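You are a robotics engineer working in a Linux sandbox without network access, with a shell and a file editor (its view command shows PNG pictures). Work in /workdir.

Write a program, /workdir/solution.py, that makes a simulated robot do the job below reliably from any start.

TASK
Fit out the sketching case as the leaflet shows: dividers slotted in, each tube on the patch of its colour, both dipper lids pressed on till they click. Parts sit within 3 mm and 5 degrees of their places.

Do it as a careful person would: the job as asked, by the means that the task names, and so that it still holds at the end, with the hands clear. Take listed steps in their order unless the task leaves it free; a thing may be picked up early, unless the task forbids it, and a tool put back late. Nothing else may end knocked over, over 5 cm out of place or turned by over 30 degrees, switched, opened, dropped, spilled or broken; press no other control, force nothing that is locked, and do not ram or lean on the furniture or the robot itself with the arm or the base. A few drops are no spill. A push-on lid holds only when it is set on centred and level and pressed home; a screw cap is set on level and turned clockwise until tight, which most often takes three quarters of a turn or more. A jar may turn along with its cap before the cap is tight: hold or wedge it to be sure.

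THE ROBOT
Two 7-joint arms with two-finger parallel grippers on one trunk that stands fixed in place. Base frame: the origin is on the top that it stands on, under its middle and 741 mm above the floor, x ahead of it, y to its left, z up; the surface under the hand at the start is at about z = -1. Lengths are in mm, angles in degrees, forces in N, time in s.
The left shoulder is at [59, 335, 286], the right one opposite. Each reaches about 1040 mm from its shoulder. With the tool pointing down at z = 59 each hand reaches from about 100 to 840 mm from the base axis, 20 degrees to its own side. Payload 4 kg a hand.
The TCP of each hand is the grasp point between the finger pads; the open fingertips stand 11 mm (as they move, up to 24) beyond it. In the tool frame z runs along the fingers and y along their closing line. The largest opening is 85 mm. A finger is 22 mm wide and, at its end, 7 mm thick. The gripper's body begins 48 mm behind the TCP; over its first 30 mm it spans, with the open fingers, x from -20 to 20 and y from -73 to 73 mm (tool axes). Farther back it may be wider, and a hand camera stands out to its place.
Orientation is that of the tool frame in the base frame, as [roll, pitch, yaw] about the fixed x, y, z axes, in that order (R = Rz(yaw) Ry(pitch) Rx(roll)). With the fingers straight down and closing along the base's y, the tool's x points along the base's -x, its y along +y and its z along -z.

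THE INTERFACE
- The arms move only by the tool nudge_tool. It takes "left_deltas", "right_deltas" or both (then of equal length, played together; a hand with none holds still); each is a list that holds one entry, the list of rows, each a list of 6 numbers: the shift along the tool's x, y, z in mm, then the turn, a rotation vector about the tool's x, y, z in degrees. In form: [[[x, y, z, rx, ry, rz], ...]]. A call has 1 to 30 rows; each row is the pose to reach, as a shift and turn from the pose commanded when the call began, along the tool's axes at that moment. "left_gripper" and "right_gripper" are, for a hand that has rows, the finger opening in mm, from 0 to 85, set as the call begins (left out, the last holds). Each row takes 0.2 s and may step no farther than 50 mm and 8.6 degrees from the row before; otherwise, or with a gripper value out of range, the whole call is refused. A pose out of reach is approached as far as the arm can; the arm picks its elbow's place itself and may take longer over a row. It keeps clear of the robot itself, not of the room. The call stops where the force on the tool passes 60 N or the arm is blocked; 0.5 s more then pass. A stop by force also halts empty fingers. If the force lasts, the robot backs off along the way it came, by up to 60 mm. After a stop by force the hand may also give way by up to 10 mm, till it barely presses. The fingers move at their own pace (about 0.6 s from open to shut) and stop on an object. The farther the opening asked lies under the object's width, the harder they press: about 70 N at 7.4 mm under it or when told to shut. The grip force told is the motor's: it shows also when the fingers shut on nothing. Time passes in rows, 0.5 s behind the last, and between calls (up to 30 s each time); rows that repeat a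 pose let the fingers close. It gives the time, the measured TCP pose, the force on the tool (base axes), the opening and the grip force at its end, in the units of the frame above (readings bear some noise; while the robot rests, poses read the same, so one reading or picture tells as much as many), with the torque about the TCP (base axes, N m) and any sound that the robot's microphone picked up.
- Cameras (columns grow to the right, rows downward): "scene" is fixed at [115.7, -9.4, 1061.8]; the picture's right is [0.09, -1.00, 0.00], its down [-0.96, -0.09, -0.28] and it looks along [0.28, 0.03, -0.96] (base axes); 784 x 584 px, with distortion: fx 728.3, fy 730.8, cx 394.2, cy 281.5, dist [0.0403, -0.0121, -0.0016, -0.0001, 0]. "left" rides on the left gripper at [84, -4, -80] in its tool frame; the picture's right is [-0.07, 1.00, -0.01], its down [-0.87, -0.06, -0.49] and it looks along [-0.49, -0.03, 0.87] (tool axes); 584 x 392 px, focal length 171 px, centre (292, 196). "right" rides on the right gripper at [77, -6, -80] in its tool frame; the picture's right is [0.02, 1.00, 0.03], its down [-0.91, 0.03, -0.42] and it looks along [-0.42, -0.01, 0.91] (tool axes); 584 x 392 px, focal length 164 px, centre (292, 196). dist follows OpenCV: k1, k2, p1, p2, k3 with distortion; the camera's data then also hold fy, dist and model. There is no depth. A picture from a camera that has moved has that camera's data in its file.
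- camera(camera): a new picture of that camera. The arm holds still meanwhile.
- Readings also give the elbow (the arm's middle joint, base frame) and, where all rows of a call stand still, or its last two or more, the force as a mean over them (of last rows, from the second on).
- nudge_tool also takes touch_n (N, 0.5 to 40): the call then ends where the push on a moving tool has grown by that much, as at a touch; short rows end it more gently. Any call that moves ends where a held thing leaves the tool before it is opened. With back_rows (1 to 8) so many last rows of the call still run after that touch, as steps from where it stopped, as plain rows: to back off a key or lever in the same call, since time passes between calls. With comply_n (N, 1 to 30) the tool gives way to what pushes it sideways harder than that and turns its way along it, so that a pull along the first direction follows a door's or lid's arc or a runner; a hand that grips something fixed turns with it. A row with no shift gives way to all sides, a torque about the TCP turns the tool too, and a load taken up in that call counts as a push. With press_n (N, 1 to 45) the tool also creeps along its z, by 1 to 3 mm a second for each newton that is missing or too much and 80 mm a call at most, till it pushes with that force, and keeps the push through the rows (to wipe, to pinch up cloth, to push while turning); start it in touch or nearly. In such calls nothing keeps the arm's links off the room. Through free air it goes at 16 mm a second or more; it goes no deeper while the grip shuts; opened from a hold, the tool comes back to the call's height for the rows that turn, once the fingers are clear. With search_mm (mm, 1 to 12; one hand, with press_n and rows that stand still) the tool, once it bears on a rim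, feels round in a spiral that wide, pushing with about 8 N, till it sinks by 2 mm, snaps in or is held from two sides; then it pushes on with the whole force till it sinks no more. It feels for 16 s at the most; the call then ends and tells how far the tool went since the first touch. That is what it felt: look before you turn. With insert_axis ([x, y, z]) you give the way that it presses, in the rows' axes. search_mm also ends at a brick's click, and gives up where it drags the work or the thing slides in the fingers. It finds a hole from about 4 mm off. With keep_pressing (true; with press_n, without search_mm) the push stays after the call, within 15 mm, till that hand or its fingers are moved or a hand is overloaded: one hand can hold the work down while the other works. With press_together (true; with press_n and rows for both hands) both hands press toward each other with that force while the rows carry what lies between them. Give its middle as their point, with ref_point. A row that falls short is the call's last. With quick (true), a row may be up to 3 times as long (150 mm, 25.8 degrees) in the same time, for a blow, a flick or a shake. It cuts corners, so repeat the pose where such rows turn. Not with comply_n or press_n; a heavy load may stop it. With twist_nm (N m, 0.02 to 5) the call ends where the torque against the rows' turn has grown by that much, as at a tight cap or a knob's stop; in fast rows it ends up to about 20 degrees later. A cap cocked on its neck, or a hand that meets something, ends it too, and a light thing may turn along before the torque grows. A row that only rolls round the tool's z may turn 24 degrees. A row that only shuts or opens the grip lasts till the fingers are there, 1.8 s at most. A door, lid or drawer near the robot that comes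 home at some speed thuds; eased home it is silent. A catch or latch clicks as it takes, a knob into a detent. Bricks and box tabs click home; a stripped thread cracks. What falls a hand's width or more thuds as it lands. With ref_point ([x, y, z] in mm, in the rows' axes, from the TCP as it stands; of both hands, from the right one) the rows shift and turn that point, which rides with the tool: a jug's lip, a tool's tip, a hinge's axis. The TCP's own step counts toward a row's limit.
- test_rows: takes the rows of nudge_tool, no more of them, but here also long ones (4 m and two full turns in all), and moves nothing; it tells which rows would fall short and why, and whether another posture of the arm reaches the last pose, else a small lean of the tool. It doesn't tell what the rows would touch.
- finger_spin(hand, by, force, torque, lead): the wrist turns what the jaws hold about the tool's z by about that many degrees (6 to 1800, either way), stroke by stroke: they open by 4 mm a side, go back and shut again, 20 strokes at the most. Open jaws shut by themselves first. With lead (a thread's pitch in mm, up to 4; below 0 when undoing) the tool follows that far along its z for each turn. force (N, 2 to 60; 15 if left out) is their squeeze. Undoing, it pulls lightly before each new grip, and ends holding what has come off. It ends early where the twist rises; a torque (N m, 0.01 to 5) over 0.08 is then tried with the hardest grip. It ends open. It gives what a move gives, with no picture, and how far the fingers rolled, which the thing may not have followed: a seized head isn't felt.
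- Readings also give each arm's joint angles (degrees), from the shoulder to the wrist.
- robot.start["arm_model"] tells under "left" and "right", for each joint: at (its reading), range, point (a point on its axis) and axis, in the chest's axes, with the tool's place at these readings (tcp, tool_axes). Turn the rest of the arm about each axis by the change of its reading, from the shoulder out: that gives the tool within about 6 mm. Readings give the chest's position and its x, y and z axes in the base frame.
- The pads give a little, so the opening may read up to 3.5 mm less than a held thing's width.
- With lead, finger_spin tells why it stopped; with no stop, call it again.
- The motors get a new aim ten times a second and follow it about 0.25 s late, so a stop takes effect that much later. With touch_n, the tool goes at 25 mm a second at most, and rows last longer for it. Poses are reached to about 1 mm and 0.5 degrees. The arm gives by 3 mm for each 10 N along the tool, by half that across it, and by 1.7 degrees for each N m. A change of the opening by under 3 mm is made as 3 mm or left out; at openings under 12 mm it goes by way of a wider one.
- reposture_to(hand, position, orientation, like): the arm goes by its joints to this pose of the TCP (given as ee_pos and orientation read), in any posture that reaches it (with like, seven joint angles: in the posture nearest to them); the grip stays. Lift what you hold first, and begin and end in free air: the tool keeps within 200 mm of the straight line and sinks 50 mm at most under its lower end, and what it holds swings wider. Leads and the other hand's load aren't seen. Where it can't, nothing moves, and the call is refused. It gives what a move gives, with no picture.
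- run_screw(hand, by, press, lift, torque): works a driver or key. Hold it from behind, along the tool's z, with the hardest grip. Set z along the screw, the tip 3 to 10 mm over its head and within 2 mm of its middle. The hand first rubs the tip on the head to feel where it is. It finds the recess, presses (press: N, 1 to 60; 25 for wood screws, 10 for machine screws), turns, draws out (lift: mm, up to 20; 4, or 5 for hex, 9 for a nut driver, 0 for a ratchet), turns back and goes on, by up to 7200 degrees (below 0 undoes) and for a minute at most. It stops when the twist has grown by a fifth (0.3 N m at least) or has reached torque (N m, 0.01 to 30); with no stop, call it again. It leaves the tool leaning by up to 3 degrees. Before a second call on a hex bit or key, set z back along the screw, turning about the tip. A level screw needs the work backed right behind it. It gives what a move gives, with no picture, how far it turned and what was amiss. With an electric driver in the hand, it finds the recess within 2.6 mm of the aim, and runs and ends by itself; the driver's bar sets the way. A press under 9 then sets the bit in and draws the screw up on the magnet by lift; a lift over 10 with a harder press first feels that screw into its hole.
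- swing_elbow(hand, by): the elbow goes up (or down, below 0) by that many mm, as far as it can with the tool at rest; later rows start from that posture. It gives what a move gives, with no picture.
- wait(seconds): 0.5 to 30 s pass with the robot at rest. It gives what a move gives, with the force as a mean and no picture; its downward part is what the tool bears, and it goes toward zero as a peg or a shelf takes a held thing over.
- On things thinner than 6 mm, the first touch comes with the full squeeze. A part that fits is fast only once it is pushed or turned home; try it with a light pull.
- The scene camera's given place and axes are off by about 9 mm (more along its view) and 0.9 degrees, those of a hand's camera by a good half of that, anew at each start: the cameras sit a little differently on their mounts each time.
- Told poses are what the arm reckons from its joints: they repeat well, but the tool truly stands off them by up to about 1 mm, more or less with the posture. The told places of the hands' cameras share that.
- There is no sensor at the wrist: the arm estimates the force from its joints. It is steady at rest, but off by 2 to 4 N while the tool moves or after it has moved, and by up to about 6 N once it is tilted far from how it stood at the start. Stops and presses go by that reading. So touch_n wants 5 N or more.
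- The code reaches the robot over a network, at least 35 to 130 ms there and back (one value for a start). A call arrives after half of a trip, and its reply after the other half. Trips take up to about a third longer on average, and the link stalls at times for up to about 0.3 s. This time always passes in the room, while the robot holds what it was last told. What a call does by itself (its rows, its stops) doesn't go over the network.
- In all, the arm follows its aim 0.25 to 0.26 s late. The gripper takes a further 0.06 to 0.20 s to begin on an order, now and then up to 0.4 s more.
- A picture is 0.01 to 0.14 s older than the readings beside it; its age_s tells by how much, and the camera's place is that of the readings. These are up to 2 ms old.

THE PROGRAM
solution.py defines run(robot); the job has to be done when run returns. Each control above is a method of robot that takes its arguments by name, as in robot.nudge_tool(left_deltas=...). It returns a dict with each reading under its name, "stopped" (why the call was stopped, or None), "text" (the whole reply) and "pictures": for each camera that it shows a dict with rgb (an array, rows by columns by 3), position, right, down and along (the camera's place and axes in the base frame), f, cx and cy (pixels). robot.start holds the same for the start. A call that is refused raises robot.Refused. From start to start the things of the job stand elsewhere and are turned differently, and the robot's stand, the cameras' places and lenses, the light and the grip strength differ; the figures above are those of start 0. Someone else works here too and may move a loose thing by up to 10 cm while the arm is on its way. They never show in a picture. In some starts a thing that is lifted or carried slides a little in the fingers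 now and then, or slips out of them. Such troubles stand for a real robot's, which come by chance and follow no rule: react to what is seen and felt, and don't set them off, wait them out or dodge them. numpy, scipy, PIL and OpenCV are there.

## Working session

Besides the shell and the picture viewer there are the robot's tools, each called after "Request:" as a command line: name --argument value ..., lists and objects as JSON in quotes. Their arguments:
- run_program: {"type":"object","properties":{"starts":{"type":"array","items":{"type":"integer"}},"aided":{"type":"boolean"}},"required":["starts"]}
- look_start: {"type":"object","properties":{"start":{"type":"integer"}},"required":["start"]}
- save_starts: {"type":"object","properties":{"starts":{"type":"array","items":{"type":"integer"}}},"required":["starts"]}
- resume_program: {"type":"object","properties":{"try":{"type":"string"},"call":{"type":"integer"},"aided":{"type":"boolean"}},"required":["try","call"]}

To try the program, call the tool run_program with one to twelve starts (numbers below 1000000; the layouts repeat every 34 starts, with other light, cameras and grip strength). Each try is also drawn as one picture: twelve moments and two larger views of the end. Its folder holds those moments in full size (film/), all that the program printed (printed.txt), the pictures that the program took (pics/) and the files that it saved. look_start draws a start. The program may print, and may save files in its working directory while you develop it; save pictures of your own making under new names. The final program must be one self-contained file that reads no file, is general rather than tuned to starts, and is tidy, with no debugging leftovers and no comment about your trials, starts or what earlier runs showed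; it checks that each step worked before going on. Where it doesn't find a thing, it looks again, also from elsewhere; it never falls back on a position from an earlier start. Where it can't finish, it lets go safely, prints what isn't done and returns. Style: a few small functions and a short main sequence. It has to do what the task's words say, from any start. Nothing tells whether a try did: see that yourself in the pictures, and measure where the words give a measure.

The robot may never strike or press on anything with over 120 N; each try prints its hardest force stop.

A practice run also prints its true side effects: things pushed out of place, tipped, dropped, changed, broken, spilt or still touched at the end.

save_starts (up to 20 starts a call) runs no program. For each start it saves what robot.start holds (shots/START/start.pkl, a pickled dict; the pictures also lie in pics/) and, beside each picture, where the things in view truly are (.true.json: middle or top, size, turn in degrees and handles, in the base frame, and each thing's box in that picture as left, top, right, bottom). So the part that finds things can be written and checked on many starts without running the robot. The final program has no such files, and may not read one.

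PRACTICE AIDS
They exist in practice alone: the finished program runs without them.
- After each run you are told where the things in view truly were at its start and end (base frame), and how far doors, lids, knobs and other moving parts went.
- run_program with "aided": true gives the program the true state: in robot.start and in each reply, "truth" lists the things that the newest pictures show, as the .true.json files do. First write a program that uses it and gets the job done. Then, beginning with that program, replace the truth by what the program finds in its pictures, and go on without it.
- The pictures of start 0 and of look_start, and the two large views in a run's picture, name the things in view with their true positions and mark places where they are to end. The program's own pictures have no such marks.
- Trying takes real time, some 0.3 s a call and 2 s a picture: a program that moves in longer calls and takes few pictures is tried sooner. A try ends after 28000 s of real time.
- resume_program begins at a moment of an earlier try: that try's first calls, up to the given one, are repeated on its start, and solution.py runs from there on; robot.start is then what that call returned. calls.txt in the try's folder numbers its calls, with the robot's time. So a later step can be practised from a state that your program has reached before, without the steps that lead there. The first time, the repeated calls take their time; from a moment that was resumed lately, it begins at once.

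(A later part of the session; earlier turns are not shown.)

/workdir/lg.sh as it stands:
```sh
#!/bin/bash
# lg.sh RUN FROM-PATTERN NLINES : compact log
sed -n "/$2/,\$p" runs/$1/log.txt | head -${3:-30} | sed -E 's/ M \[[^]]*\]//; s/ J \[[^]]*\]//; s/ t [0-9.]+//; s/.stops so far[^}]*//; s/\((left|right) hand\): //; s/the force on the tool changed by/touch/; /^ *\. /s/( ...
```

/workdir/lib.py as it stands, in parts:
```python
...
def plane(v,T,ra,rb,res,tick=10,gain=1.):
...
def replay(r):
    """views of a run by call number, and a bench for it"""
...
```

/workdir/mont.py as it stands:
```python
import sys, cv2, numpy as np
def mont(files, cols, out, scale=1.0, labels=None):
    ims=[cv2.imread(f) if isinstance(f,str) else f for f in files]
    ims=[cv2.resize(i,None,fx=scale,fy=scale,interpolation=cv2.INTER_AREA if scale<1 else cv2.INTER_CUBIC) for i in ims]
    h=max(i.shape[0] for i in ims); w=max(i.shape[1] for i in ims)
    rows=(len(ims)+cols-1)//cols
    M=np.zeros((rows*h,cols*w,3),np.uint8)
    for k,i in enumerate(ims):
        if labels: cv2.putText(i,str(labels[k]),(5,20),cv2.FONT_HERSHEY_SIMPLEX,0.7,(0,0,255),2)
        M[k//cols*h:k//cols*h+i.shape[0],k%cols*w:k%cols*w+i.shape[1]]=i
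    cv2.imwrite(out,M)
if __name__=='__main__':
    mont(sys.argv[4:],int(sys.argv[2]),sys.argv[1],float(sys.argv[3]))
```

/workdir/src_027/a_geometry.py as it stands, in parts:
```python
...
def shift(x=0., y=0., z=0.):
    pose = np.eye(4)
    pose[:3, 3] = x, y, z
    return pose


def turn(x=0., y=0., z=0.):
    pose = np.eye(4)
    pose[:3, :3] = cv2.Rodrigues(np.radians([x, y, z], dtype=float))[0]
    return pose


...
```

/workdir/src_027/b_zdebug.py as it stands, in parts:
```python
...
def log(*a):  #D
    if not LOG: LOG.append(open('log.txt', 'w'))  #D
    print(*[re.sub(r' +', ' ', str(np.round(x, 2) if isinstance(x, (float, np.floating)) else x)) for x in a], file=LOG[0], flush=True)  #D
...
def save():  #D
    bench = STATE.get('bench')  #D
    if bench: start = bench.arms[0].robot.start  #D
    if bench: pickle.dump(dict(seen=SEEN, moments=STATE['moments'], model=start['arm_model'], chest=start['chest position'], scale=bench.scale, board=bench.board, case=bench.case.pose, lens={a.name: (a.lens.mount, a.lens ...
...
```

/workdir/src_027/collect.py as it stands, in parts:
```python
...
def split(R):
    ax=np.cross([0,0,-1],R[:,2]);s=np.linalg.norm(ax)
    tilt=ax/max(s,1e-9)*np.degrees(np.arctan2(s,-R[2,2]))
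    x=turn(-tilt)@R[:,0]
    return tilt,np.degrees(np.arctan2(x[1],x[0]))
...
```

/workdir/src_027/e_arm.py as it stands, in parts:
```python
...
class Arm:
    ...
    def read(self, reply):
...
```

Request:
run_program --starts '[68,87,75,101,84,85,86,90,93,95,97,98]' --aided true

```text
start 68: the program ran to its end; ended at 1853 s after 1164 calls; force stops 0; side effects: none; picture: runs/028_start68/film.png
truly, at the start (base frame, mm): long divider middle [443.0, 168.0, 27.0], turned 171.0 degrees; long divider middle [451.0, 210.0, 30.0], turned 174.0 degrees; short divider middle [440.0, 247.0, 30.0], turned 168.0 degrees; short divider middle [458.0, 289.0, 30.0], turned -6.0 degrees; short divider middle [462.0, 328.0, 30.0], turned 174.0 degrees; short divider middle [466.0, 367.0, 30.0], turned 174.0 degrees; yellow gouache tube middle [287.0, -294.0, 23.0], turned 1.0 degrees; red gouache tube middle [422.0, -315.0, 23.0], turned 171.0 degrees; blue gouache tube middle [341.0, -329.0, 23.0], turned -169.0 degrees; green gouache tube middle [513.0, -319.0, 23.0], turned -27.0 degrees; white gouache tube middle [177.0, -333.0, 23.0], turned -176.0 degrees; water dipper middle [254.0, -205.0, 27.0], turned -156.0 degrees; travel brush middle [309.0, 310.0, 25.0], turned 84.0 degrees; water dipper middle [564.0, -317.0, 15.0], turned -168.0 degrees; travel brush middle [260.0, 315.0, 25.0], turned 84.0 degrees; round sponge middle [478.0, -249.0, 24.0]
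truly, at the end (base frame, mm): long divider middle [402.0, 5.0, 28.0], turned 85.0 degrees; long divider middle [349.0, 10.0, 28.0], turned 85.0 degrees; short divider middle [420.0, -76.0, 28.0], turned -6.0 degrees; short divider middle [424.0, -24.0, 28.0], turned -6.0 degrees; short divider middle [429.0, 28.0, 28.0], turned -6.0 degrees; short divider middle [435.0, 81.0, 28.0], turned -6.0 degrees; yellow gouache tube middle [467.0, 104.0, 29.0], turned -94.0 degrees; red gouache tube middle [463.0, 53.0, 29.0], turned -97.0 degrees; blue gouache tube middle [456.0, -2.0, 29.0], turned -93.0 degrees; green gouache tube middle [452.0, -51.0, 29.0], turned -95.0 degrees; white gouache tube middle [445.0, -106.0, 29.0], turned -95.0 degrees; water dipper middle [386.0, 112.0, 32.0], turned -156.0 degrees; travel brush middle [330.0, 14.0, 36.0], turned -96.0 degrees; water dipper middle [380.0, 60.0, 32.0], turned -141.0 degrees; travel brush middle [309.0, 14.0, 36.0], turned -96.0 degrees; round sponge middle [375.0, 7.0, 30.0]
blue tube: it does not sit as it should
blue tube: it does not sit as it should
blue tube: neither hand can take it
The case is fitted out.

start 87: the program ran to its end; ended at 1299 s after 750 calls; force stops 0; side effects: none; picture: runs/028_start87/film.png
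truly, at the start (base frame, mm): long divider middle [501.0, -230.0, 28.0], turned 1.0 degrees; long divider middle [501.0, -268.0, 28.0], turned 1.0 degrees; short divider middle [502.0, -309.0, 28.0], turned 1.0 degrees; short divider middle [502.0, -350.0, 28.0], turned 1.0 degrees; short divider middle [503.0, -390.0, 28.0], turned 1.0 degrees; short divider middle [503.0, -431.0, 28.0], turned 1.0 degrees; yellow gouache tube middle [586.0, 278.0, 21.0], turned 169.0 degrees; red gouache tube middle [325.0, 286.0, 9.0], turned 176.0 degrees; blue gouache tube middle [683.0, 274.0, 21.0], turned -94.0 degrees; green gouache tube middle [414.0, 164.0, 21.0], turned 98.0 degrees; white gouache tube middle [517.0, 272.0, 21.0], turned -50.0 degrees; water dipper middle [437.0, 235.0, 25.0], turned 114.0 degrees; travel brush middle [657.0, -355.0, 23.0], turned -89.0 degrees; water dipper middle [687.0, 339.0, 25.0], turned -161.0 degrees; travel brush middle [709.0, -354.0, 23.0], turned -89.0 degrees; round sponge middle [371.0, 68.0, 22.0]
truly, at the end (base frame, mm): long divider middle [528.0, -53.0, 26.0], turned 91.0 degrees; long divider middle [584.0, -52.0, 26.0], turned -89.0 degrees; short divider middle [502.0, 29.0, 26.0], turned -179.0 degrees; short divider middle [503.0, -26.0, 26.0], turned -179.0 degrees; short divider middle [504.0, -80.0, 26.0], turned -179.0 degrees; short divider middle [504.0, -135.0, 26.0], turned -179.0 degrees; yellow gouache tube middle [586.0, 278.0, 21.0], turned 169.0 degrees; red gouache tube middle [325.0, 286.0, 9.0], turned 176.0 degrees; blue gouache tube middle [683.0, 274.0, 21.0], turned -94.0 degrees; green gouache tube middle [472.0, -1.0, 27.0], turned 91.0 degrees; white gouache tube middle [471.0,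 54.0, 27.0], turned 91.0 degrees; water dipper middle [437.0, 235.0, 25.0], turned 114.0 degrees; travel brush middle [657.0, -355.0, 23.0], turned -89.0 degrees; water dipper middle [687.0, 339.0, 25.0], turned -161.0 degrees; travel brush middle [709.0, -354.0, 23.0], turned -89.0 degrees; round sponge middle [371.0, 67.0, 22.0]
green tube: stopped in row 4 (left hand): the held thing left 
green tube: it does not sit as it should
green tube: neither hand can take it
green tube: it does not sit as it should
green tube: neither hand can take it
green tube: it does not sit as it should
green tube: neither hand can take it
green tube: it does not sit as it should
Cannot go on: given up
Not done: green tube, blue tube, red tube, yellow tube, dipper, dipper, lid, lid, soap, tape, sponge, brush, brush

start 75: the program ran to its end; ended at 2552 s after 1676 calls; force stops 0; side effects: none; picture: runs/028_start75/film.png
truly, at the start (base frame, mm): long divider middle [522.0, 193.0, 26.0], turned -4.0 degrees; long divider middle [525.0, 229.0, 26.0], turned 176.0 degrees; short divider middle [527.0, 269.0, 26.0], turned -4.0 degrees; short divider middle [522.0, 309.0, 26.0], turned 176.0 degrees; short divider middle [533.0, 347.0, 26.0], turned -4.0 degrees; short divider middle [536.0, 386.0, 26.0], turned 176.0 degrees; yellow gouache tube middle [362.0, -306.0, 19.0], turned 164.0 degrees; red gouache tube middle [609.0, -388.0, 8.0], turned -74.0 degrees; blue gouache tube middle [246.0, -318.0, 14.0], turned -30.0 degrees; green gouache tube middle [422.0, -254.0, 19.0], turned -4.0 degrees; white gouache tube middle [533.0, -302.0, 19.0], turned -111.0 degrees; water dipper middle [472.0, -160.0, 22.0], turned 36.0 degrees; travel brush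 middle [382.0, 325.0, 20.0], turned 86.0 degrees; water dipper middle [310.0, -205.0, 22.0], turned 114.0 degrees; travel brush middle [332.0, 328.0, 21.0], turned -94.0 degrees; round sponge middle [520.0, -227.0, 20.0]
truly, at the end (base frame, mm): long divider middle [483.0, 25.0, 24.0], turned 86.0 degrees; long divider middle [429.0, 28.0, 24.0], turned -94.0 degrees; short divider middle [501.0, -55.0, 24.0], turned -4.0 degrees; short divider middle [506.0, -3.0, 24.0], turned -4.0 degrees; short divider middle [509.0, 49.0, 24.0], turned -4.0 degrees; short divider middle [513.0, 101.0, 24.0], turned -4.0 degrees; yellow gouache tube middle [542.0, 125.0, 25.0], turned -94.0 degrees; red gouache tube middle [539.0, 75.0, 25.0], turned -94.0 degrees; blue gouache tube middle [536.0, 21.0, 25.0], turned -96.0 degrees; green gouache tube middle [532.0, -31.0, 25.0], turned -96.0 degrees; white gouache tube middle [529.0, -83.0, 25.0], turned -94.0 degrees; water dipper middle [464.0, 131.0, 28.0], turned 83.0 degrees; travel brush middle [411.0, 31.0, 32.0], turned -94.0 degrees; water dipper middle [460.0, 79.0, 28.0], turned 114.0 degrees; travel brush middle [390.0, 32.0, 32.0], turned -94.0 degrees; round sponge middle [458.0, 27.0, 26.0]
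green tube: it does not sit as it should
blue tube: it does not sit as it should
yellow tube: it does not sit as it should
lid: it is no longer there
yellow tube: it does not sit as it should
yellow tube: neither hand can take it
yellow tube: it does not sit as it should
yellow tube: neither hand can take it
yellow tube: it does not sit as it should
yellow tube: neither hand can take it
The case is fitted out.

start 101: the program ran to its end; ended at 1646 s after 950 calls; force stops 0; side effects: none; picture: runs/028_start101/film.png
truly, at the start (base frame, mm): long divider middle [422.0, 256.0, 27.0], turned -174.0 degrees; long divider middle [418.0, 293.0, 27.0], turned -174.0 degrees; short divider middle [413.0, 334.0, 27.0], turned 6.0 degrees; short divider middle [409.0, 374.0, 27.0], turned 6.0 degrees; short divider middle [404.0, 414.0, 27.0], turned -174.0 degrees; short divider middle [400.0, 454.0, 27.0], turned 6.0 degrees; yellow gouache tube middle [442.0, -257.0, 21.0], turned 32.0 degrees; red gouache tube middle [659.0, -281.0, 11.0], turned 77.0 degrees; blue gouache tube middle [408.0, -335.0, 9.0], turned -77.0 degrees; green gouache tube middle [353.0, -252.0, 21.0], turned 176.0 degrees; white gouache tube middle [511.0, -260.0, 21.0], turned 62.0 degrees; water dipper middle [228.0, 38.0, 24.0], turned -26.0 degrees; travel brush middle [255.0, 364.0, 22.0], turned 96.0 degrees; water dipper middle [577.0, -67.0, 24.0], turned -77.0 degrees; travel brush middle [204.0, 358.0, 22.0], turned 96.0 degrees; round sponge middle [456.0, -122.0, 22.0]
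truly, at the end (base frame, mm): long divider middle [412.0, 78.0, 26.0], turned 96.0 degrees; long divider middle [358.0, 72.0, 26.0], turned -84.0 degrees; short divider middle [447.0, 1.0, 26.0], turned 6.0 degrees; short divider middle [441.0, 54.0, 26.0], turned 6.0 degrees; short divider middle [435.0, 108.0, 26.0], turned 7.0 degrees; short divider middle [428.0, 161.0, 26.0], turned 7.0 degrees; yellow gouache tube middle [457.0, 191.0, 19.0], turned 96.0 degrees; red gouache tube middle [463.0, 137.0, 26.0], turned -81.0 degrees; blue gouache tube middle [468.0, 84.0, 26.0], turned -83.0 degrees; green gouache tube middle [473.0, 31.0, 26.0], turned -85.0 degrees; white gouache tube middle [479.0, -22.0, 26.0], turned -84.0 degrees; water dipper middle [228.0, 38.0, 24.0], turned -26.0 degrees; travel brush middle [255.0, 364.0, 22.0], turned 96.0 degrees; water dipper middle [577.0, -67.0, 24.0], turned -77.0 degrees; travel brush middle [204.0, 358.0, 22.0], turned 96.0 degrees; round sponge middle [456.0, -122.0, 22.0]
short divider: stopped in row 4 (left hand): the held thing left 
yellow tube: stopped (right hand): the held thing left the tool
yellow tube: it does not sit as it should
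yellow tube: neither hand can take it
yellow tube: it does not sit as it should
yellow tube: neither hand can take it
yellow tube: it does not sit as it should
yellow tube: neither hand can take it
yellow tube: it does not sit as it should
Cannot go on: given up
Not done: yellow tube, dipper, dipper, lid, lid, soap, tape, sponge, brush, brush

start 84: the program ran to its end; ended at 3585 s after 2269 calls; force stops 0; side effects: none; picture: runs/028_start84/film.png
truly, at the start (base frame, mm): long divider middle [485.0, 125.0, 21.0], turned -6.0 degrees; long divider middle [489.0, 161.0, 21.0], turned 174.0 degrees; short divider middle [493.0, 201.0, 21.0], turned -6.0 degrees; short divider middle [497.0, 240.0, 21.0], turned -6.0 degrees; short divider middle [502.0, 279.0, 21.0], turned -6.0 degrees; short divider middle [506.0, 318.0, 21.0], turned 174.0 degrees; yellow gouache tube middle [243.0, -313.0, 14.0], turned -169.0 degrees; red gouache tube middle [445.0, -361.0, 14.0], turned -162.0 degrees; blue gouache tube middle [208.0, -23.0, 3.0], turned -155.0 degrees; green gouache tube middle [544.0, -394.0, 14.0], turned 139.0 degrees; white gouache tube middle [390.0, -345.0, 14.0], turned 0.0 degrees; water dipper middle [506.0, -276.0, 18.0], turned -179.0 degrees; travel brush middle [348.0, 263.0, 16.0], turned 84.0 degrees; water dipper middle [266.0, -401.0, 18.0], turned 173.0 degrees; travel brush middle [299.0, 268.0, 16.0], turned 84.0 degrees; round sponge middle [305.0, -339.0, 15.0]
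truly, at the end (base frame, mm): long divider middle [438.0, -44.0, 19.0], turned 83.0 degrees; long divider middle [385.0, -38.0, 19.0], turned 84.0 degrees; short divider middle [454.0, -124.0, 19.0], turned -6.0 degrees; short divider middle [460.0, -72.0, 19.0], turned -6.0 degrees; short divider middle [465.0, -20.0, 19.0], turned -6.0 degrees; short divider middle [471.0, 32.0, 19.0], turned -6.0 degrees; yellow gouache tube middle [504.0, 55.0, 20.0], turned -96.0 degrees; red gouache tube middle [498.0, 1.0, 20.0], turned -97.0 degrees; blue gouache tube middle [493.0, -50.0, 20.0], turned -94.0 degrees; green gouache tube middle [487.0, -101.0, 20.0], turned -96.0 degrees; white gouache tube middle [479.0, -155.0, 20.0], turned -95.0 degrees; water dipper middle [424.0, 64.0, 24.0], turned -128.0 degrees; travel brush middle [366.0, -35.0, 27.0], turned -96.0 degrees; water dipper middle [418.0, 11.0, 24.0], turned 173.0 degrees; travel brush middle [344.0, -35.0, 27.0], turned -96.0 degrees; round sponge middle [411.0, -41.0, 21.0]
long divider: stopped in row 6 (left hand): the held thing left 
green tube: it does not sit as it should
blue tube: it does not sit as it should
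blue tube: it does not sit as it should
blue tube: neither hand can take it
blue tube: it does not sit as it should
blue tube: neither hand can take it
lid: it is no longer there
white tube: it does not sit as it should
white tube: it does not sit as it should
white tube: neither hand can take it
white tube: it does not sit as it should
white tube: neither hand can take it
white tube: it does not sit as it should
white tube: neither hand can take it
white tube: it does not sit as it should
Cannot go on: given up
Not done: white tube

start 85: the program ran to its end; ended at 1643 s after 1141 calls; force stops 0; side effects: none; picture: runs/028_start85/film.png
truly, at the start (base frame, mm): long divider middle [460.0, 189.0, 22.0], turned 1.0 degrees; long divider middle [460.0, 224.0, 22.0], turned 1.0 degrees; short divider middle [459.0, 263.0, 22.0], turned -179.0 degrees; short divider middle [459.0, 301.0, 22.0], turned -179.0 degrees; short divider middle [458.0, 339.0, 22.0], turned 1.0 degrees; short divider middle [447.0, 377.0, 22.0], turned -180.0 degrees; yellow gouache tube middle [437.0, -290.0, 15.0], turned 4.0 degrees; red gouache tube middle [611.0, -275.0, 13.0], turned 136.0 degrees; blue gouache tube middle [232.0, -307.0, 9.0], turned 52.0 degrees; green gouache tube middle [496.0, -283.0, 15.0], turned 156.0 degrees; white gouache tube middle [329.0, -315.0, 15.0], turned 157.0 degrees; water dipper middle [474.0, -202.0, 18.0], turned -173.0 degrees; travel brush middle [313.0, 306.0, 16.0], turned 91.0 degrees; water dipper middle [387.0, -208.0, 18.0], turned 55.0 degrees; travel brush middle [264.0, 305.0, 17.0], turned -89.0 degrees; round sponge middle [228.0, -95.0, 10.0]
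truly, at the end (base frame, mm): long divider middle [435.0, 20.0, 20.0], turned 91.0 degrees; long divider middle [384.0, 20.0, 20.0], turned 91.0 degrees; short divider middle [461.0, -56.0, 20.0], turned 1.0 degrees; short divider middle [460.0, -5.0, 20.0], turned 1.0 degrees; short divider middle [459.0, 46.0, 20.0], turned 1.0 degrees; short divider middle [458.0, 96.0, 20.0], turned 1.0 degrees; yellow gouache tube middle [487.0, 122.0, 21.0], turned -88.0 degrees; red gouache tube middle [488.0, 71.0, 21.0], turned -87.0 degrees; blue gouache tube middle [489.0, 21.0, 21.0], turned -90.0 degrees; green gouache tube middle [489.0, -29.0, 21.0], turned -88.0 degrees; white gouache tube middle [489.0, -82.0, 21.0], turned -88.0 degrees; water dipper middle [409.0, 121.0, 24.0], turned -128.0 degrees; travel brush middle [365.0, 20.0, 27.0], turned -89.0 degrees; water dipper middle [409.0, 70.0, 24.0], turned 55.0 degrees; travel brush middle [345.0, 19.0, 27.0], turned -89.0 degrees; round sponge middle [410.0, 21.0, 22.0]
red tube: it does not sit as it should
white tube: it does not sit as it should
The case is fitted out.

start 86: the program ran to its end; ended at 1931 s after 1278 calls; force stops 0; side effects: none; picture: runs/028_start86/film.png
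truly, at the start (base frame, mm): long divider middle [474.0, 193.0, 26.0], turned 178.0 degrees; long divider middle [476.0, 230.0, 26.0], turned 178.0 degrees; short divider middle [478.0, 270.0, 26.0], turned -2.0 degrees; short divider middle [479.0, 310.0, 26.0], turned 178.0 degrees; short divider middle [481.0, 350.0, 26.0], turned -2.0 degrees; short divider middle [483.0, 390.0, 26.0], turned 178.0 degrees; yellow gouache tube middle [502.0, -263.0, 19.0], turned 36.0 degrees; red gouache tube middle [616.0, -276.0, 13.0], turned 33.0 degrees; blue gouache tube middle [205.0, -262.0, 15.0], turned -87.0 degrees; green gouache tube middle [413.0, -290.0, 19.0], turned -87.0 degrees; white gouache tube middle [336.0, -344.0, 19.0], turned 12.0 degrees; water dipper middle [564.0, -356.0, 23.0], turned 64.0 degrees; travel brush middle [327.0, 324.0, 21.0], turned 88.0 degrees; water dipper middle [282.0, -180.0, 23.0], turned 104.0 degrees; travel brush middle [277.0, 326.0, 21.0], turned -92.0 degrees; round sponge middle [471.0, -176.0, 20.0]
truly, at the end (base frame, mm): long divider middle [438.0, 20.0, 24.0], turned -93.0 degrees; long divider middle [384.0, 22.0, 24.0], turned -92.0 degrees; short divider middle [460.0, -62.0, 24.0], turned -2.0 degrees; short divider middle [462.0, -8.0, 24.0], turned -2.0 degrees; short divider middle [464.0, 46.0, 24.0], turned -3.0 degrees; short divider middle [467.0, 98.0, 24.0], turned -2.0 degrees; yellow gouache tube middle [497.0, 123.0, 25.0], turned -91.0 degrees; red gouache tube middle [495.0, 71.0, 25.0], turned -93.0 degrees; blue gouache tube middle [493.0, 17.0, 25.0], turned -92.0 degrees; green gouache tube middle [491.0, -36.0, 25.0], turned -91.0 degrees; white gouache tube middle [487.0, -89.0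, 25.0], turned -94.0 degrees; water dipper middle [414.0, 75.0, 28.0], turned -12.0 degrees; travel brush middle [365.0, 24.0, 32.0], turned -92.0 degrees; water dipper middle [415.0, 128.0, 28.0], turned 134.0 degrees; travel brush middle [343.0, 25.0, 32.0], turned -92.0 degrees; round sponge middle [410.0, 20.0, 26.0]
blue tube: it does not sit as it should
yellow tube: it does not sit as it should
The case is fitted out.

start 90: the program ran to its end; ended at 2153 s after 1468 calls; force stops 0; side effects: none; picture: runs/028_start90/film.png
truly, at the start (base frame, mm): long divider middle [467.0, 215.0, 23.0], turned -179.0 degrees; long divider middle [467.0, 250.0, 23.0], turned -179.0 degrees; short divider middle [466.0, 288.0, 23.0], turned 1.0 degrees; short divider middle [465.0, 326.0, 23.0], turned 1.0 degrees; short divider middle [464.0, 364.0, 23.0], turned 1.0 degrees; short divider middle [463.0, 402.0, 23.0], turned -179.0 degrees; yellow gouache tube middle [235.0, -169.0, 5.0], turned -169.0 degrees; red gouache tube middle [633.0, -311.0, 5.0], turned -11.0 degrees; blue gouache tube middle [251.0, -324.0, 14.0], turned -51.0 degrees; green gouache tube middle [229.0, -60.0, 7.0], turned 159.0 degrees; white gouache tube middle [355.0, -282.0, 16.0], turned -106.0 degrees; water dipper middle [469.0, -239.0, 19.0], turned -49.0 degrees; travel brush middle [320.0, 330.0, 17.0], turned 91.0 degrees; water dipper middle [548.0, -129.0, 19.0], turned -34.0 degrees; travel brush middle [272.0, 329.0, 17.0], turned 91.0 degrees; round sponge middle [505.0, -187.0, 17.0]
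truly, at the end (base frame, mm): long divider middle [444.0, 48.0, 21.0], turned -89.0 degrees; long divider middle [392.0, 47.0, 21.0], turned 91.0 degrees; short divider middle [469.0, -27.0, 21.0], turned 1.0 degrees; short divider middle [468.0, 23.0, 21.0], turned 2.0 degrees; short divider middle [467.0, 73.0, 21.0], turned 1.0 degrees; short divider middle [466.0, 124.0, 21.0], turned 1.0 degrees; yellow gouache tube middle [493.0, 150.0, 22.0], turned -89.0 degrees; red gouache tube middle [495.0, 98.0, 22.0], turned -87.0 degrees; blue gouache tube middle [496.0, 49.0, 22.0], turned -88.0 degrees; green gouache tube middle [498.0, -1.0, 22.0], turned -90.0 degrees; white gouache tube middle [498.0, -52.0, 22.0], turned -89.0 degrees; water dipper middle [417.0, 98.0, 25.0], turned -35.0 degrees; travel brush middle [374.0, 46.0, 28.0], turned -89.0 degrees; water dipper middle [415.0, 149.0, 25.0], turned 10.0 degrees; travel brush middle [353.0, 46.0, 28.0], turned -89.0 degrees; round sponge middle [417.0, 46.0, 23.0]
blue tube: it does not sit as it should
red tube: it does not sit as it should
lid: it is no longer there
white tube: it does not sit as it should
The case is fitted out.

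start 93: the program ran to its end; ended at 2724 s after 1753 calls; force stops 0; side effects: none; picture: runs/028_start93/film.png
truly, at the start (base frame, mm): long divider middle [505.0, 207.0, 29.0], turned -178.0 degrees; long divider middle [504.0, 244.0, 29.0], turned -178.0 degrees; short divider middle [502.0, 284.0, 29.0], turned -178.0 degrees; short divider middle [500.0, 323.0, 29.0], turned -178.0 degrees; short divider middle [499.0, 362.0, 29.0], turned 2.0 degrees; short divider middle [497.0, 402.0, 29.0], turned -178.0 degrees; yellow gouache tube middle [555.0, -270.0, 22.0], turned 131.0 degrees; red gouache tube middle [649.0, -281.0, 22.0], turned 22.0 degrees; blue gouache tube middle [267.0, -318.0, 12.0], turned 156.0 degrees; green gouache tube middle [462.0, -299.0, 22.0], turned -179.0 degrees; white gouache tube middle [412.0, -293.0, 22.0], turned -8.0 degrees; water dipper middle [259.0, 11.0, 14.0], turned -72.0 degrees; travel brush middle [349.0, 323.0, 24.0], turned 92.0 degrees; water dipper middle [589.0, -152.0, 26.0], turned 41.0 degrees; travel brush middle [300.0, 321.0, 24.0], turned 92.0 degrees; round sponge middle [496.0, -164.0, 23.0]
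truly, at the end (base frame, mm): long divider middle [485.0, 33.0, 27.0], turned 93.0 degrees; long divider middle [432.0, 31.0, 27.0], turned -87.0 degrees; short divider middle [513.0, -44.0, 27.0], turned 3.0 degrees; short divider middle [511.0, 8.0, 27.0], turned 3.0 degrees; short divider middle [508.0, 61.0, 27.0], turned 3.0 degrees; short divider middle [506.0, 113.0, 27.0], turned 2.0 degrees; yellow gouache tube middle [533.0, 141.0, 28.0], turned -89.0 degrees; red gouache tube middle [537.0, 86.0, 28.0], turned -84.0 degrees; blue gouache tube middle [538.0, 36.0, 28.0], turned -85.0 degrees; green gouache tube middle [541.0, -16.0, 28.0], turned -84.0 degrees; white gouache tube middle [542.0, -69.0, 28.0], turned -84.0 degrees; water dipper middle [456.0, 86.0, 32.0], turned -69.0 degrees; travel brush middle [412.0, 31.0, 35.0], turned -88.0 degrees; water dipper middle [454.0, 138.0, 32.0], turned 89.0 degrees; travel brush middle [391.0, 29.0, 35.0], turned -88.0 degrees; round sponge middle [457.0, 32.0, 29.0]
blue tube: it does not sit as it should
yellow tube: it does not sit as it should
yellow tube: it does not sit as it should
yellow tube: neither hand can take it
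tape: it is not in the fingers
green tube: it does not sit as it should
yellow tube: it does not sit as it should
yellow tube: neither hand can take it
yellow tube: it does not sit as it should
yellow tube: neither hand can take it
The case is fitted out.

start 95: the program ran to its end; ended at 2683 s after 1557 calls; force stops 0; side effects: none; picture: runs/028_start95/film.png
truly, at the start (base frame, mm): long divider middle [526.0, 131.0, 22.0], turned 175.0 degrees; long divider middle [528.0, 166.0, 22.0], turned 175.0 degrees; short divider middle [532.0, 204.0, 22.0], turned -5.0 degrees; short divider middle [535.0, 242.0, 22.0], turned -5.0 degrees; short divider middle [538.0, 280.0, 22.0], turned -5.0 degrees; short divider middle [541.0, 318.0, 22.0], turned 175.0 degrees; yellow gouache tube middle [279.0, -362.0, 15.0], turned 50.0 degrees; red gouache tube middle [646.0, -390.0, 4.0], turned -8.0 degrees; blue gouache tube middle [422.0, -365.0, 15.0], turned -67.0 degrees; green gouache tube middle [509.0, -366.0, 15.0], turned 140.0 degrees; white gouache tube middle [355.0, -282.0, 15.0], turned 107.0 degrees; water dipper middle [522.0, -273.0, 19.0], turned 138.0 degrees; travel brush middle [390.0, 260.0, 17.0], turned 85.0 degrees; water dipper middle [595.0, -353.0, 19.0], turned -174.0 degrees; travel brush middle [342.0, 264.0, 17.0], turned -95.0 degrees; round sponge middle [638.0, -129.0, 16.0]
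truly, at the end (base frame, mm): long divider middle [487.0, -33.0, 20.0], turned -94.0 degrees; long divider middle [435.0, -29.0, 20.0], turned -94.0 degrees; short divider middle [505.0, -110.0, 20.0], turned -4.0 degrees; short divider middle [509.0, -60.0, 20.0], turned -4.0 degrees; short divider middle [512.0, -9.0, 20.0], turned -4.0 degrees; short divider middle [516.0, 42.0, 20.0], turned -5.0 degrees; yellow gouache tube middle [546.0, 65.0, 21.0], turned -94.0 degrees; red gouache tube middle [543.0, 13.0, 21.0], turned -92.0 degrees; blue gouache tube middle [540.0, -37.0, 21.0], turned -94.0 degrees; green gouache tube middle [536.0, -88.0, 21.0], turned -93.0 degrees; white gouache tube middle [530.0, -139.0, 21.0], turned -91.0 degrees; water dipper middle [468.0, 72.0, 24.0], turned -160.0 degrees; travel brush middle [416.0, -27.0, 28.0], turned -94.0 degrees; water dipper middle [465.0, 21.0, 24.0], turned -159.0 degrees; travel brush middle [396.0, -25.0, 27.0], turned -94.0 degrees; round sponge middle [460.0, -31.0, 22.0]
yellow tube: it does not sit as it should
yellow tube: it does not sit as it should
yellow tube: neither hand can take it
yellow tube: it does not sit as it should
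yellow tube: it lies otherwise than it did
green tube: it does not sit as it should
The case is fitted out.

start 97: the program ran to its end; ended at 2482 s after 1590 calls; force stops 0; side effects: none; picture: runs/028_start97/film.png
truly, at the start (base frame, mm): long divider middle [525.0, 138.0, 29.0], turned 174.0 degrees; long divider middle [529.0, 175.0, 29.0], turned 174.0 degrees; short divider middle [533.0, 216.0, 29.0], turned 174.0 degrees; short divider middle [537.0, 256.0, 29.0], turned 174.0 degrees; short divider middle [541.0, 296.0, 29.0], turned 174.0 degrees; short divider middle [545.0, 337.0, 29.0], turned 174.0 degrees; yellow gouache tube middle [512.0, -374.0, 22.0], turned -9.0 degrees; red gouache tube middle [437.0, -363.0, 22.0], turned -132.0 degrees; blue gouache tube middle [282.0, -335.0, 22.0], turned 166.0 degrees; green gouache tube middle [356.0, -327.0, 22.0], turned 131.0 degrees; white gouache tube middle [611.0, -369.0, 22.0], turned 62.0 degrees; water dipper middle [281.0, -21.0, 26.0], turned -141.0 degrees; travel brush middle [384.0, 279.0, 24.0], turned -96.0 degrees; water dipper middle [301.0, 52.0, 26.0], turned 106.0 degrees; travel brush middle [333.0, 284.0, 23.0], turned 84.0 degrees; round sponge middle [280.0, -148.0, 23.0]
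truly, at the end (base frame, mm): long divider middle [479.0, -35.0, 27.0], turned 84.0 degrees; long divider middle [424.0, -30.0, 27.0], turned -96.0 degrees; short divider middle [496.0, -118.0, 27.0], turned -6.0 degrees; short divider middle [501.0, -65.0, 27.0], turned -6.0 degrees; short divider middle [507.0, -11.0, 27.0], turned -6.0 degrees; short divider middle [512.0, 43.0, 27.0], turned -6.0 degrees; yellow gouache tube middle [545.0, 65.0, 28.0], turned -94.0 degrees; red gouache tube middle [541.0, 13.0, 28.0], turned -96.0 degrees; blue gouache tube middle [535.0, -40.0, 28.0], turned -96.0 degrees; green gouache tube middle [529.0, -94.0, 28.0], turned -98.0 degrees; white gouache tube middle [523.0, -148.0, 28.0], turned -96.0 degrees; water dipper middle [456.0, 22.0, 31.0], turned -141.0 degrees; travel brush middle [405.0, -27.0, 35.0], turned -96.0 degrees; water dipper middle [464.0, 74.0, 31.0], turned 78.0 degrees; travel brush middle [383.0, -25.0, 35.0], turned -96.0 degrees; round sponge middle [451.0, -32.0, 29.0]
short divider: stopped (left hand): the held thing left the tool;
blue tube: the arm has no free way there
blue tube: it does not sit as it should
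blue tube: neither hand can take it
blue tube: it does not sit as it should
blue tube: neither hand can take it
blue tube: it does not sit as it should
blue tube: neither hand can take it
yellow tube: it does not sit as it should
soap: stopped (right hand): the held thing left the tool
brush: stopped (left hand): the held thing left the tool;
The case is fitted out.

start 98: the program ran to its end; ended at 1584 s after 1090 calls; force stops 0; side effects: none; picture: runs/028_start98/film.png
truly, at the start (base frame, mm): long divider middle [530.0, 188.0, 22.0], turned 177.0 degrees; long divider middle [532.0, 224.0, 22.0], turned 177.0 degrees; short divider middle [535.0, 264.0, 22.0], turned -3.0 degrees; short divider middle [537.0, 302.0, 22.0], turned 177.0 degrees; short divider middle [539.0, 341.0, 22.0], turned -3.0 degrees; short divider middle [542.0, 380.0, 22.0], turned -3.0 degrees; yellow gouache tube middle [255.0, -311.0, 4.0], turned -18.0 degrees; red gouache tube middle [623.0, -329.0, 15.0], turned -91.0 degrees; blue gouache tube middle [536.0, -308.0, 15.0], turned 132.0 degrees; green gouache tube middle [305.0, -324.0, 15.0], turned 144.0 degrees; white gouache tube middle [388.0, -302.0, 15.0], turned -8.0 degrees; water dipper middle [445.0, -250.0, 18.0], turned 171.0 degrees; travel brush middle [389.0, 318.0, 16.0], turned 87.0 degrees; water dipper middle [607.0, -181.0, 18.0], turned -30.0 degrees; travel brush middle [340.0, 321.0, 16.0], turned 87.0 degrees; round sponge middle [302.0, 18.0, 16.0]
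truly, at the end (base frame, mm): long divider middle [492.0, 19.0, 20.0], turned 86.0 degrees; long divider middle [439.0, 23.0, 20.0], turned 86.0 degrees; short divider middle [512.0, -60.0, 20.0], turned -3.0 degrees; short divider middle [514.0, -8.0, 20.0], turned -4.0 degrees; short divider middle [518.0, 43.0, 20.0], turned -4.0 degrees; short divider middle [521.0, 95.0, 20.0], turned -4.0 degrees; yellow gouache tube middle [550.0, 120.0, 21.0], turned -94.0 degrees; red gouache tube middle [548.0, 67.0, 21.0], turned -92.0 degrees; blue gouache tube middle [546.0, 14.0, 21.0], turned -94.0 degrees; green gouache tube middle [542.0, -35.0, 21.0], turned -94.0 degrees; white gouache tube middle [538.0, -88.0, 21.0], turned -94.0 degrees; water dipper middle [469.0, 74.0, 24.0], turned -173.0 degrees; travel brush middle [420.0, 24.0, 28.0], turned -94.0 degrees; water dipper middle [471.0, 126.0, 24.0], turned 15.0 degrees; travel brush middle [399.0, 25.0, 28.0], turned -94.0 degrees; round sponge middle [466.0, 20.0, 22.0]
white tube: it does not sit as it should
The case is fitted out.
```

```bash
cd /workdir && grep -A1 "^SEAT blue" runs/028_start68/log.txt | grep -v "^--" | cut -c1-90 | paste - - | sed 's/SEAT blue tube//; s/trueseat blue tube//; s/support//' | head -12; echo; ./lg.sh 028_start87 "==== green" 130 130 | grep -v "^ \. \|^case\|^truehold" | head -32
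```

```text
 [-0.8 -1.79 0.97 1.54 -0.33 -1.71]  0.54 [0.54 0.54]	 [ 0.93 -1.81 2.79] yaw -0.15 tilt 7
 [-0.77 1.76 0.6 -2.33 -0.23 3.27]  0.55 [0.55 0.56]	 [0.45 3.13 2.94] yaw 2.85 tilt 7
 [-0.58 -3.1 0.65 1.71 -0.33 -0.96]  0.54 [0.54 0.55]	 [ 1.06 -3.8 2.88] yaw 0.85 tilt 7
 [-1.74 0.67 0.67 3.35 -0.28 2.16]  0.52 [0.52 0.53]	 [-0.4 1.06 2.91] yaw 3.86 tilt 7
 [ 0.21 -0.19 0.36 7.65 -0.25 -1.01]  0.56 [0.56 0.56]	 [1.64 0.24 2.82] yaw 0.85 tilt 7
 [-0.11 0.58 0.6 8.52 -0.16 -1.66]  0.55 [0.55 0.56]	 [1.48 1.18 2.68] yaw -0.15 tilt 7
 [-1.72 0.52 0.05 5.34 0.09 -0.31]  0.49 [0.49 0.5 ]	 [-0.4 0.9 3.17] yaw 0.84 tilt 7
 [-0.89 -0.54 0.44 4.77 -0.18 0.22]  0.51 [0.51 0.54]	 [0.66 0.13 3.06] yaw 1.85 tilt 7
 [ 0.52 0.11 0.52 2.63 -0.25 0.53]  0.54 [0.54 0.55]	 [1.63 0.27 2.7 ] yaw 1.83 tilt 7
 [ 0.8 -0.18 0.23 7.31 -0.27 0.52]  0.55 [0.55 0.55]	 [1.57 0.27 2.74] yaw 1.77 tilt 7
 [ 0.52 -0.49 -0.16 5.82 0.12 -0.6 ]  0.52 [0.52 0.52]	 [ 1.51 -0.06 2.83] yaw 1.82 tilt 7
 [-0.64 0.54 0.87 4.84 -0.36 0.68]  0.55 [0.55 0.56]	 [ 0.59 -0.07 2.96] yaw 1.81 tilt 7

==== green tube call 280 cpu 105.14 MB 336
plan left 4.31 31.09 tilt 6.73
seen green tube [ 110.3 -219.1 4.3] yaw 7.9 tilt [-5.3 -9.6] support 0.72 moved [ 0.12 0.1 0.95 0.28 -0.66 0.11] [0.72 0.74] last 
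gripped green tube 0.51 15.5
TROUBLE green tube stopped in row 4 the held thing left the tool; the commanded pose is now the measured one
hold [ 0.39 0.06 0.06 0. -0.03 -0.02] 0.04 slid [ 5.69 -0.01 -4.22 0. 4.86 0.09] 0.21 w -6.29 0.0
==== retry call 296 cpu 106.46 MB 336
changes [161.]
examined [ 124. -219. 7.] [302, 304, 306, 308] green tube [ 119.3 -218.5 3.8] yaw 11.2 tilt [ 61.1 159. ] support 0.71 true [-1. -
amount 193.24
plan left 21.4 43.0 tilt 8.47
seen green tube [ 119.1 -218.5 4. ] yaw 11.3 tilt [ 52.4 161.6] support 0.72 moved [-0.13 0.07 -0.27 0.2 0.71 0.02] [0.72 0.76] la
gripped green tube -0.1 18.4
hold [ 0.58 -0.12 -0.15 -0.01 0.91 -0.09] 0.79 slid [ 0.61 -0.14 -0.07 -0.01 1.72 -0.05] 0.79 w -0.1 18.3
hold [ 0.08 0.13 -0.21 -0.01 0.58 0.07] 0.74 slid [ 0.09 0.14 -0.29 0. 0.84 0.07] 0.75 w -0.1 18.1
hold [-0.13 -0.22 0.28 -0.02 0.15 -0.09] 0.76 slid [-0.15 -0.22 0.42 -0.03 0.36 -0.09] 0.76 w -0.1 18.3
down green tube [ -1.18 -0.01 11.39 0.14 -13.46 0.06] short 0.45
SEAT green tube [-0.43 -0.37 0.25 4.86 -0.41 -2.08] support 0.65 [0.65 0.65]
trueseat green tube [ 1.21 -0.8 2.33] yaw -0.62 tilt 7
SEAT green tube [-1.01 0.98 0.33 6.59 -0.26 -0.14] support 0.62 [0.62 0.62]
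trueseat green tube [0.38 1.14 2.59] yaw 1.36 tilt 7
SEAT green tube [-0.51 1.03 0.32 6.42 -0.22 -0.96] support 0.6 [0.6 0.6]
trueseat green tube [1.39 1.07 2.48] yaw 0.39 tilt 7
```

```bash
cd /workdir && grep -h "^trueseat.*tube" runs/02[23578]_*/log.txt | awk -F'[][]' '{split($2,a," "); if (a[3]<-1) n++; else m++} END{print n,m}'; for f in runs/02[23578]_*/log.txt; do grep "^trueseat.*tube" $f | awk -F'[][]' -v f=$f '{split($2,a," "); if (a[3]<-1) print f,$1}'; done | uniq | sed 's/runs\///; s/\/log.txt trueseat//' | tr '\n' ';'; echo; ./lg.sh 028_start101 "==== yellow" 90 140 | grep -v "^case\|^truehold" | awk '/picture/{printf "p%s ",$2; next} /^ \. /{next} {print}' | head -22
```

```text
29 1002
025_start19 red tube ;025_start24 red tube ;028_start101 yellow tube ;
==== yellow tube call 441 cpu 130.72 MB 329
p443 p444 plan right 6.05 31.01 tilt 7.3
p447 p449 p451 seen yellow tube [ -7.2 -336.6 3.7] yaw 114.8 tilt [4.8 9.8] support 0.71 moved [-0.26 -0.04 0.36 -0.5 -0.66 0.15] [0.71 0.73] last 0.73 3
gripped yellow tube 0.49 19.2
p457 hold [ 0.12 0.3 -0.21 0.05 0.91 -0.41] 0.63 slid [ 0.16 0.29 -0.31 0.02 1.24 -0.44] 0.62 w 0.49 19.7
TROUBLE yellow tube stopped the held thing left the tool; the commanded pose is now the measured one
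p459 hold [ 0.07 -0.03 -0.01 -0. 0. -0.01] 0.01 slid [ -3.64 -0.37 -15.31 0.06 -2.67 -0.01] 0.06 w -5.31 0.0
==== retry call 459 cpu 132.28 MB 329
p461 p462 changes [189.]
p465 p467 p469 p471 examined [ 7. -366. 33.] [465, 467, 469, 471] yellow tube [ -2.5 -358.7 -10. ] yaw -53.4 tilt [-27.9 39.4] support 0.20 true [-24. 30. 9.] t
amount 170.23
p474 p476 p478 p480 examined [ -9.5 -312. -6. ] [474, 476, 478, 480] yellow tube [ -22. -327.6 3.4] yaw 130.7 tilt [9.3 1.6] support 0.68 true [-2. 1. -4.] tilt
amount 228.75
plan right 5.73 31.01 tilt 4.83
p484 p486 p488 seen yellow tube [ -22.1 -327.7 3.8] yaw 130.6 tilt [10.7 0.3] support 0.73 moved [ 0.04 0.13 0.39 -1.87 -0.31 -0.16] [0.73 0.74] last 0.76 
gripped yellow tube 0.49 19.7
p494 hold [ 0.14 0.36 0.21 0. 0.77 -0.52] 0.59 slid [ 0.24 0.38 -0.05 -0.02 1.17 -0.52] 0.59 w 0.49 19.2
p497 hold [-0.24 -0.25 -0.01 0.01 0.65 -0.17] 0.61 slid [-0.22 -0.25 -0.01 -0.08 0.87 -0.15] 0.61 w 0.49 19.7
p499 hold [ 0.44 -0.29 0.01 -0. 0.1 0.03] 0.63 slid [ 0.45 -0.29 0.03 -0.1 0.14 0.03] 0.63 w 0.49 19.1
down yellow tube [ -0.44 0.26 8.91 -0.17 -11.76 -0.14] short -0.15
```

```bash
cd /workdir && cat > t56.py <<'E'
from lib import *
b=replay('028_start101')
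def pl(n,p,yaw):
    T=b.board@shift(*p)@turn(z=yaw)@shift(z=4)@turn(y=-7.5)
    return plane(b.V[n],T,(-60,60),(-30,30),.25,0)
A=[pl(n,(-7.2,-336.6,3.7),114.8) for n in (447,449,451)];B=[pl(n,(-22.1,-327.7,3.8),130.6) for n in (484,486,488)]
cv2.imwrite('v/s.png',np.hstack([np.vstack(A),np.vstack(B)]))
for n in (447,484):
    print([t for e in b.S['seen'] if e['n']==n for t in e['truth'] if 'yellow' in t['name']])
E
python3 t56.py
```

```text
[{'name': 'yellow gouache tube', 'centre': [442.0, -257.0, 21.0], 'size': [36.0, 94.0, 26.0], 'yaw': 32.0, 'tilt': 7, 'foot_top_z': [5.0, 36.0]}]
[{'name': 'yellow gouache tube', 'centre': [425.0, -249.0, 13.0], 'size': [36.0, 94.0, 26.0], 'yaw': -134.0, 'tilt': 161, 'foot_top_z': [-15.0, 42.0]}]
```

View /workdir/v/s.png

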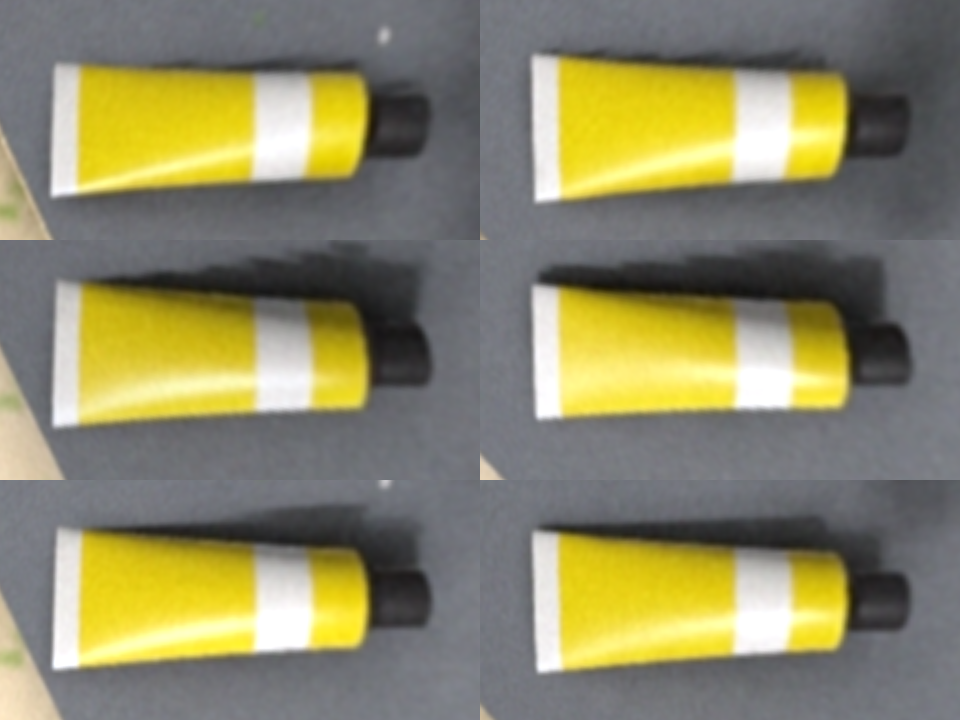

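```bash
cd /workdir && cat > t57.py <<'E'
import glob,re,sys,numpy as np
np.set_printoptions(suppress=True,precision=2,linewidth=200)
P=[];F=[]
for f in sorted(glob.glob(f'runs/{sys.argv[1]}/log.txt')):
    prev=None;L=open(f).read().split('\n');down=False
    for i,l in enumerate(L):
        if l.startswith('===='): prev=None
        if l.startswith('down'): down=True
        m=re.match(r'SEAT (\w+) tube \[(.*?)\]',l)
        if m:
            e=np.array(m[2].split(),float);t=re.match(r'trueseat \w+ tube \[(.*?)\] yaw (\S+)',L[i+1]);tr=np.r_[np.array(t[1].split(),float)[:2],float(t[2])] if t else np.zeros(3)
            cur=np.r_[e[[0,1,3,5]],tr]
            if prev is not None and prev[0]==m[1] and i-prev[2]>12: P.append(np.r_[prev[1],cur])
            if down: F.append(cur)
            prev=(m[1],cur,i)
        if l.startswith('SEAT'): down=False
P=np.array(P);F=np.array(F);np.save('/tmp/P.npy',P);print(len(P),len(F))
print('first shot x y roll yaw | true');print(np.percentile(F,[2,16,50,84,98],axis=0));print('corr',np.corrcoef(F.T)[2])
A=np.c_[P[:,:4],np.ones(len(P))]
for k,n in enumerate('x y roll yaw'.split()):
    c=np.linalg.lstsq(A,P[:,7+k],rcond=None)[0];print(n,'after =',c,'res',(P[:,7+k]-A@c).std().round(2),'std',P[:,7+k].std().round(2),'before',P[:,k].std().round(2))
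for k,n in ((4,'tx'),(5,'ty'),(6,'tyaw')):
    c=np.linalg.lstsq(A,P[:,k],rcond=None)[0];print(n,'=',c,'res',(P[:,k]-A@c).std().round(2))
for lo,hi in ((0,.5),(.5,1),(1,1.6),(1.6,2.4),(2.4,9)):
    for same in (1,-1):
        s=np.sign(P[:,1]);k=(abs(P[:,1])>=lo)&(abs(P[:,1])<hi)&(-np.sign(P[:,2])*s==same)
        if k.any(): print(lo,hi,'leans out' if same>0 else 'leans in',k.sum(),'y after',np.percentile((P[:,8]*s)[k],[10,50,90]),'flips',(P[k,2]*P[k,9]<0).mean().round(2))
E
python3 t57.py '028_*'
```

```text
461 57
first shot x y roll yaw | true
[[-1.33 -2.81 -5.63 -2.63 -0.44 -3.02 -2.12]
 [-0.81 -1.49 -4.28 -1.6   0.04 -1.69 -0.63]
 [-0.23  0.23 -1.22  0.19  0.98  0.35  0.06]
 [ 0.82  1.4   4.7   1.83  2.08  2.52  1.  ]
 [ 2.06  2.45  6.03  3.67  3.01  3.4   2.34]]
corr [ 0.02 -0.75  1.   -0.66  0.   -0.79 -0.19]
x after = [ 0.09  0.02  0.03  0.   -0.54] res 0.73 std 0.75 before 0.79
y after = [-0.05  0.03  0.09 -0.08 -0.31] res 0.98 std 1.09 before 1.22
roll after = [ 0.02  0.02  0.79 -0.18  0.32] res 2.51 std 4.86 before 5.15
yaw after = [-0.04 -0.19 -0.03  0.07 -0.02] res 1.35 std 1.39 before 1.46
tx = [ 1.    0.   -0.    0.    1.11] res 0.52
ty = [ 0.02  1.03 -0.06  0.01  0.24] res 0.54
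tyaw = [-0.02 -0.05  0.18  0.92  0.09] res 0.55
0 0.5 leans out 86 y after [-1.15 -0.08  0.77] flips 0.03
0 0.5 leans in 106 y after [-0.64  0.21  1.26] flips 0.03
0.5 1 leans out 39 y after [-1.07 -0.11  0.59] flips 0.08
0.5 1 leans in 65 y after [-0.51  0.24  1.71] flips 0.05
1 1.6 leans out 32 y after [-2.23 -0.18  0.6 ] flips 0.09
1 1.6 leans in 55 y after [-0.47  0.74  2.59] flips 0.09
1.6 2.4 leans out 23 y after [-2.1  -0.59 -0.06] flips 0.3
1.6 2.4 leans in 22 y after [-0.19  0.73  2.28] flips 0.05
2.4 9 leans out 24 y after [-1.7  -0.7   0.37] flips 0.08
2.4 9 leans in 8 y after [-0.76  0.61  1.83] flips 0.0
```

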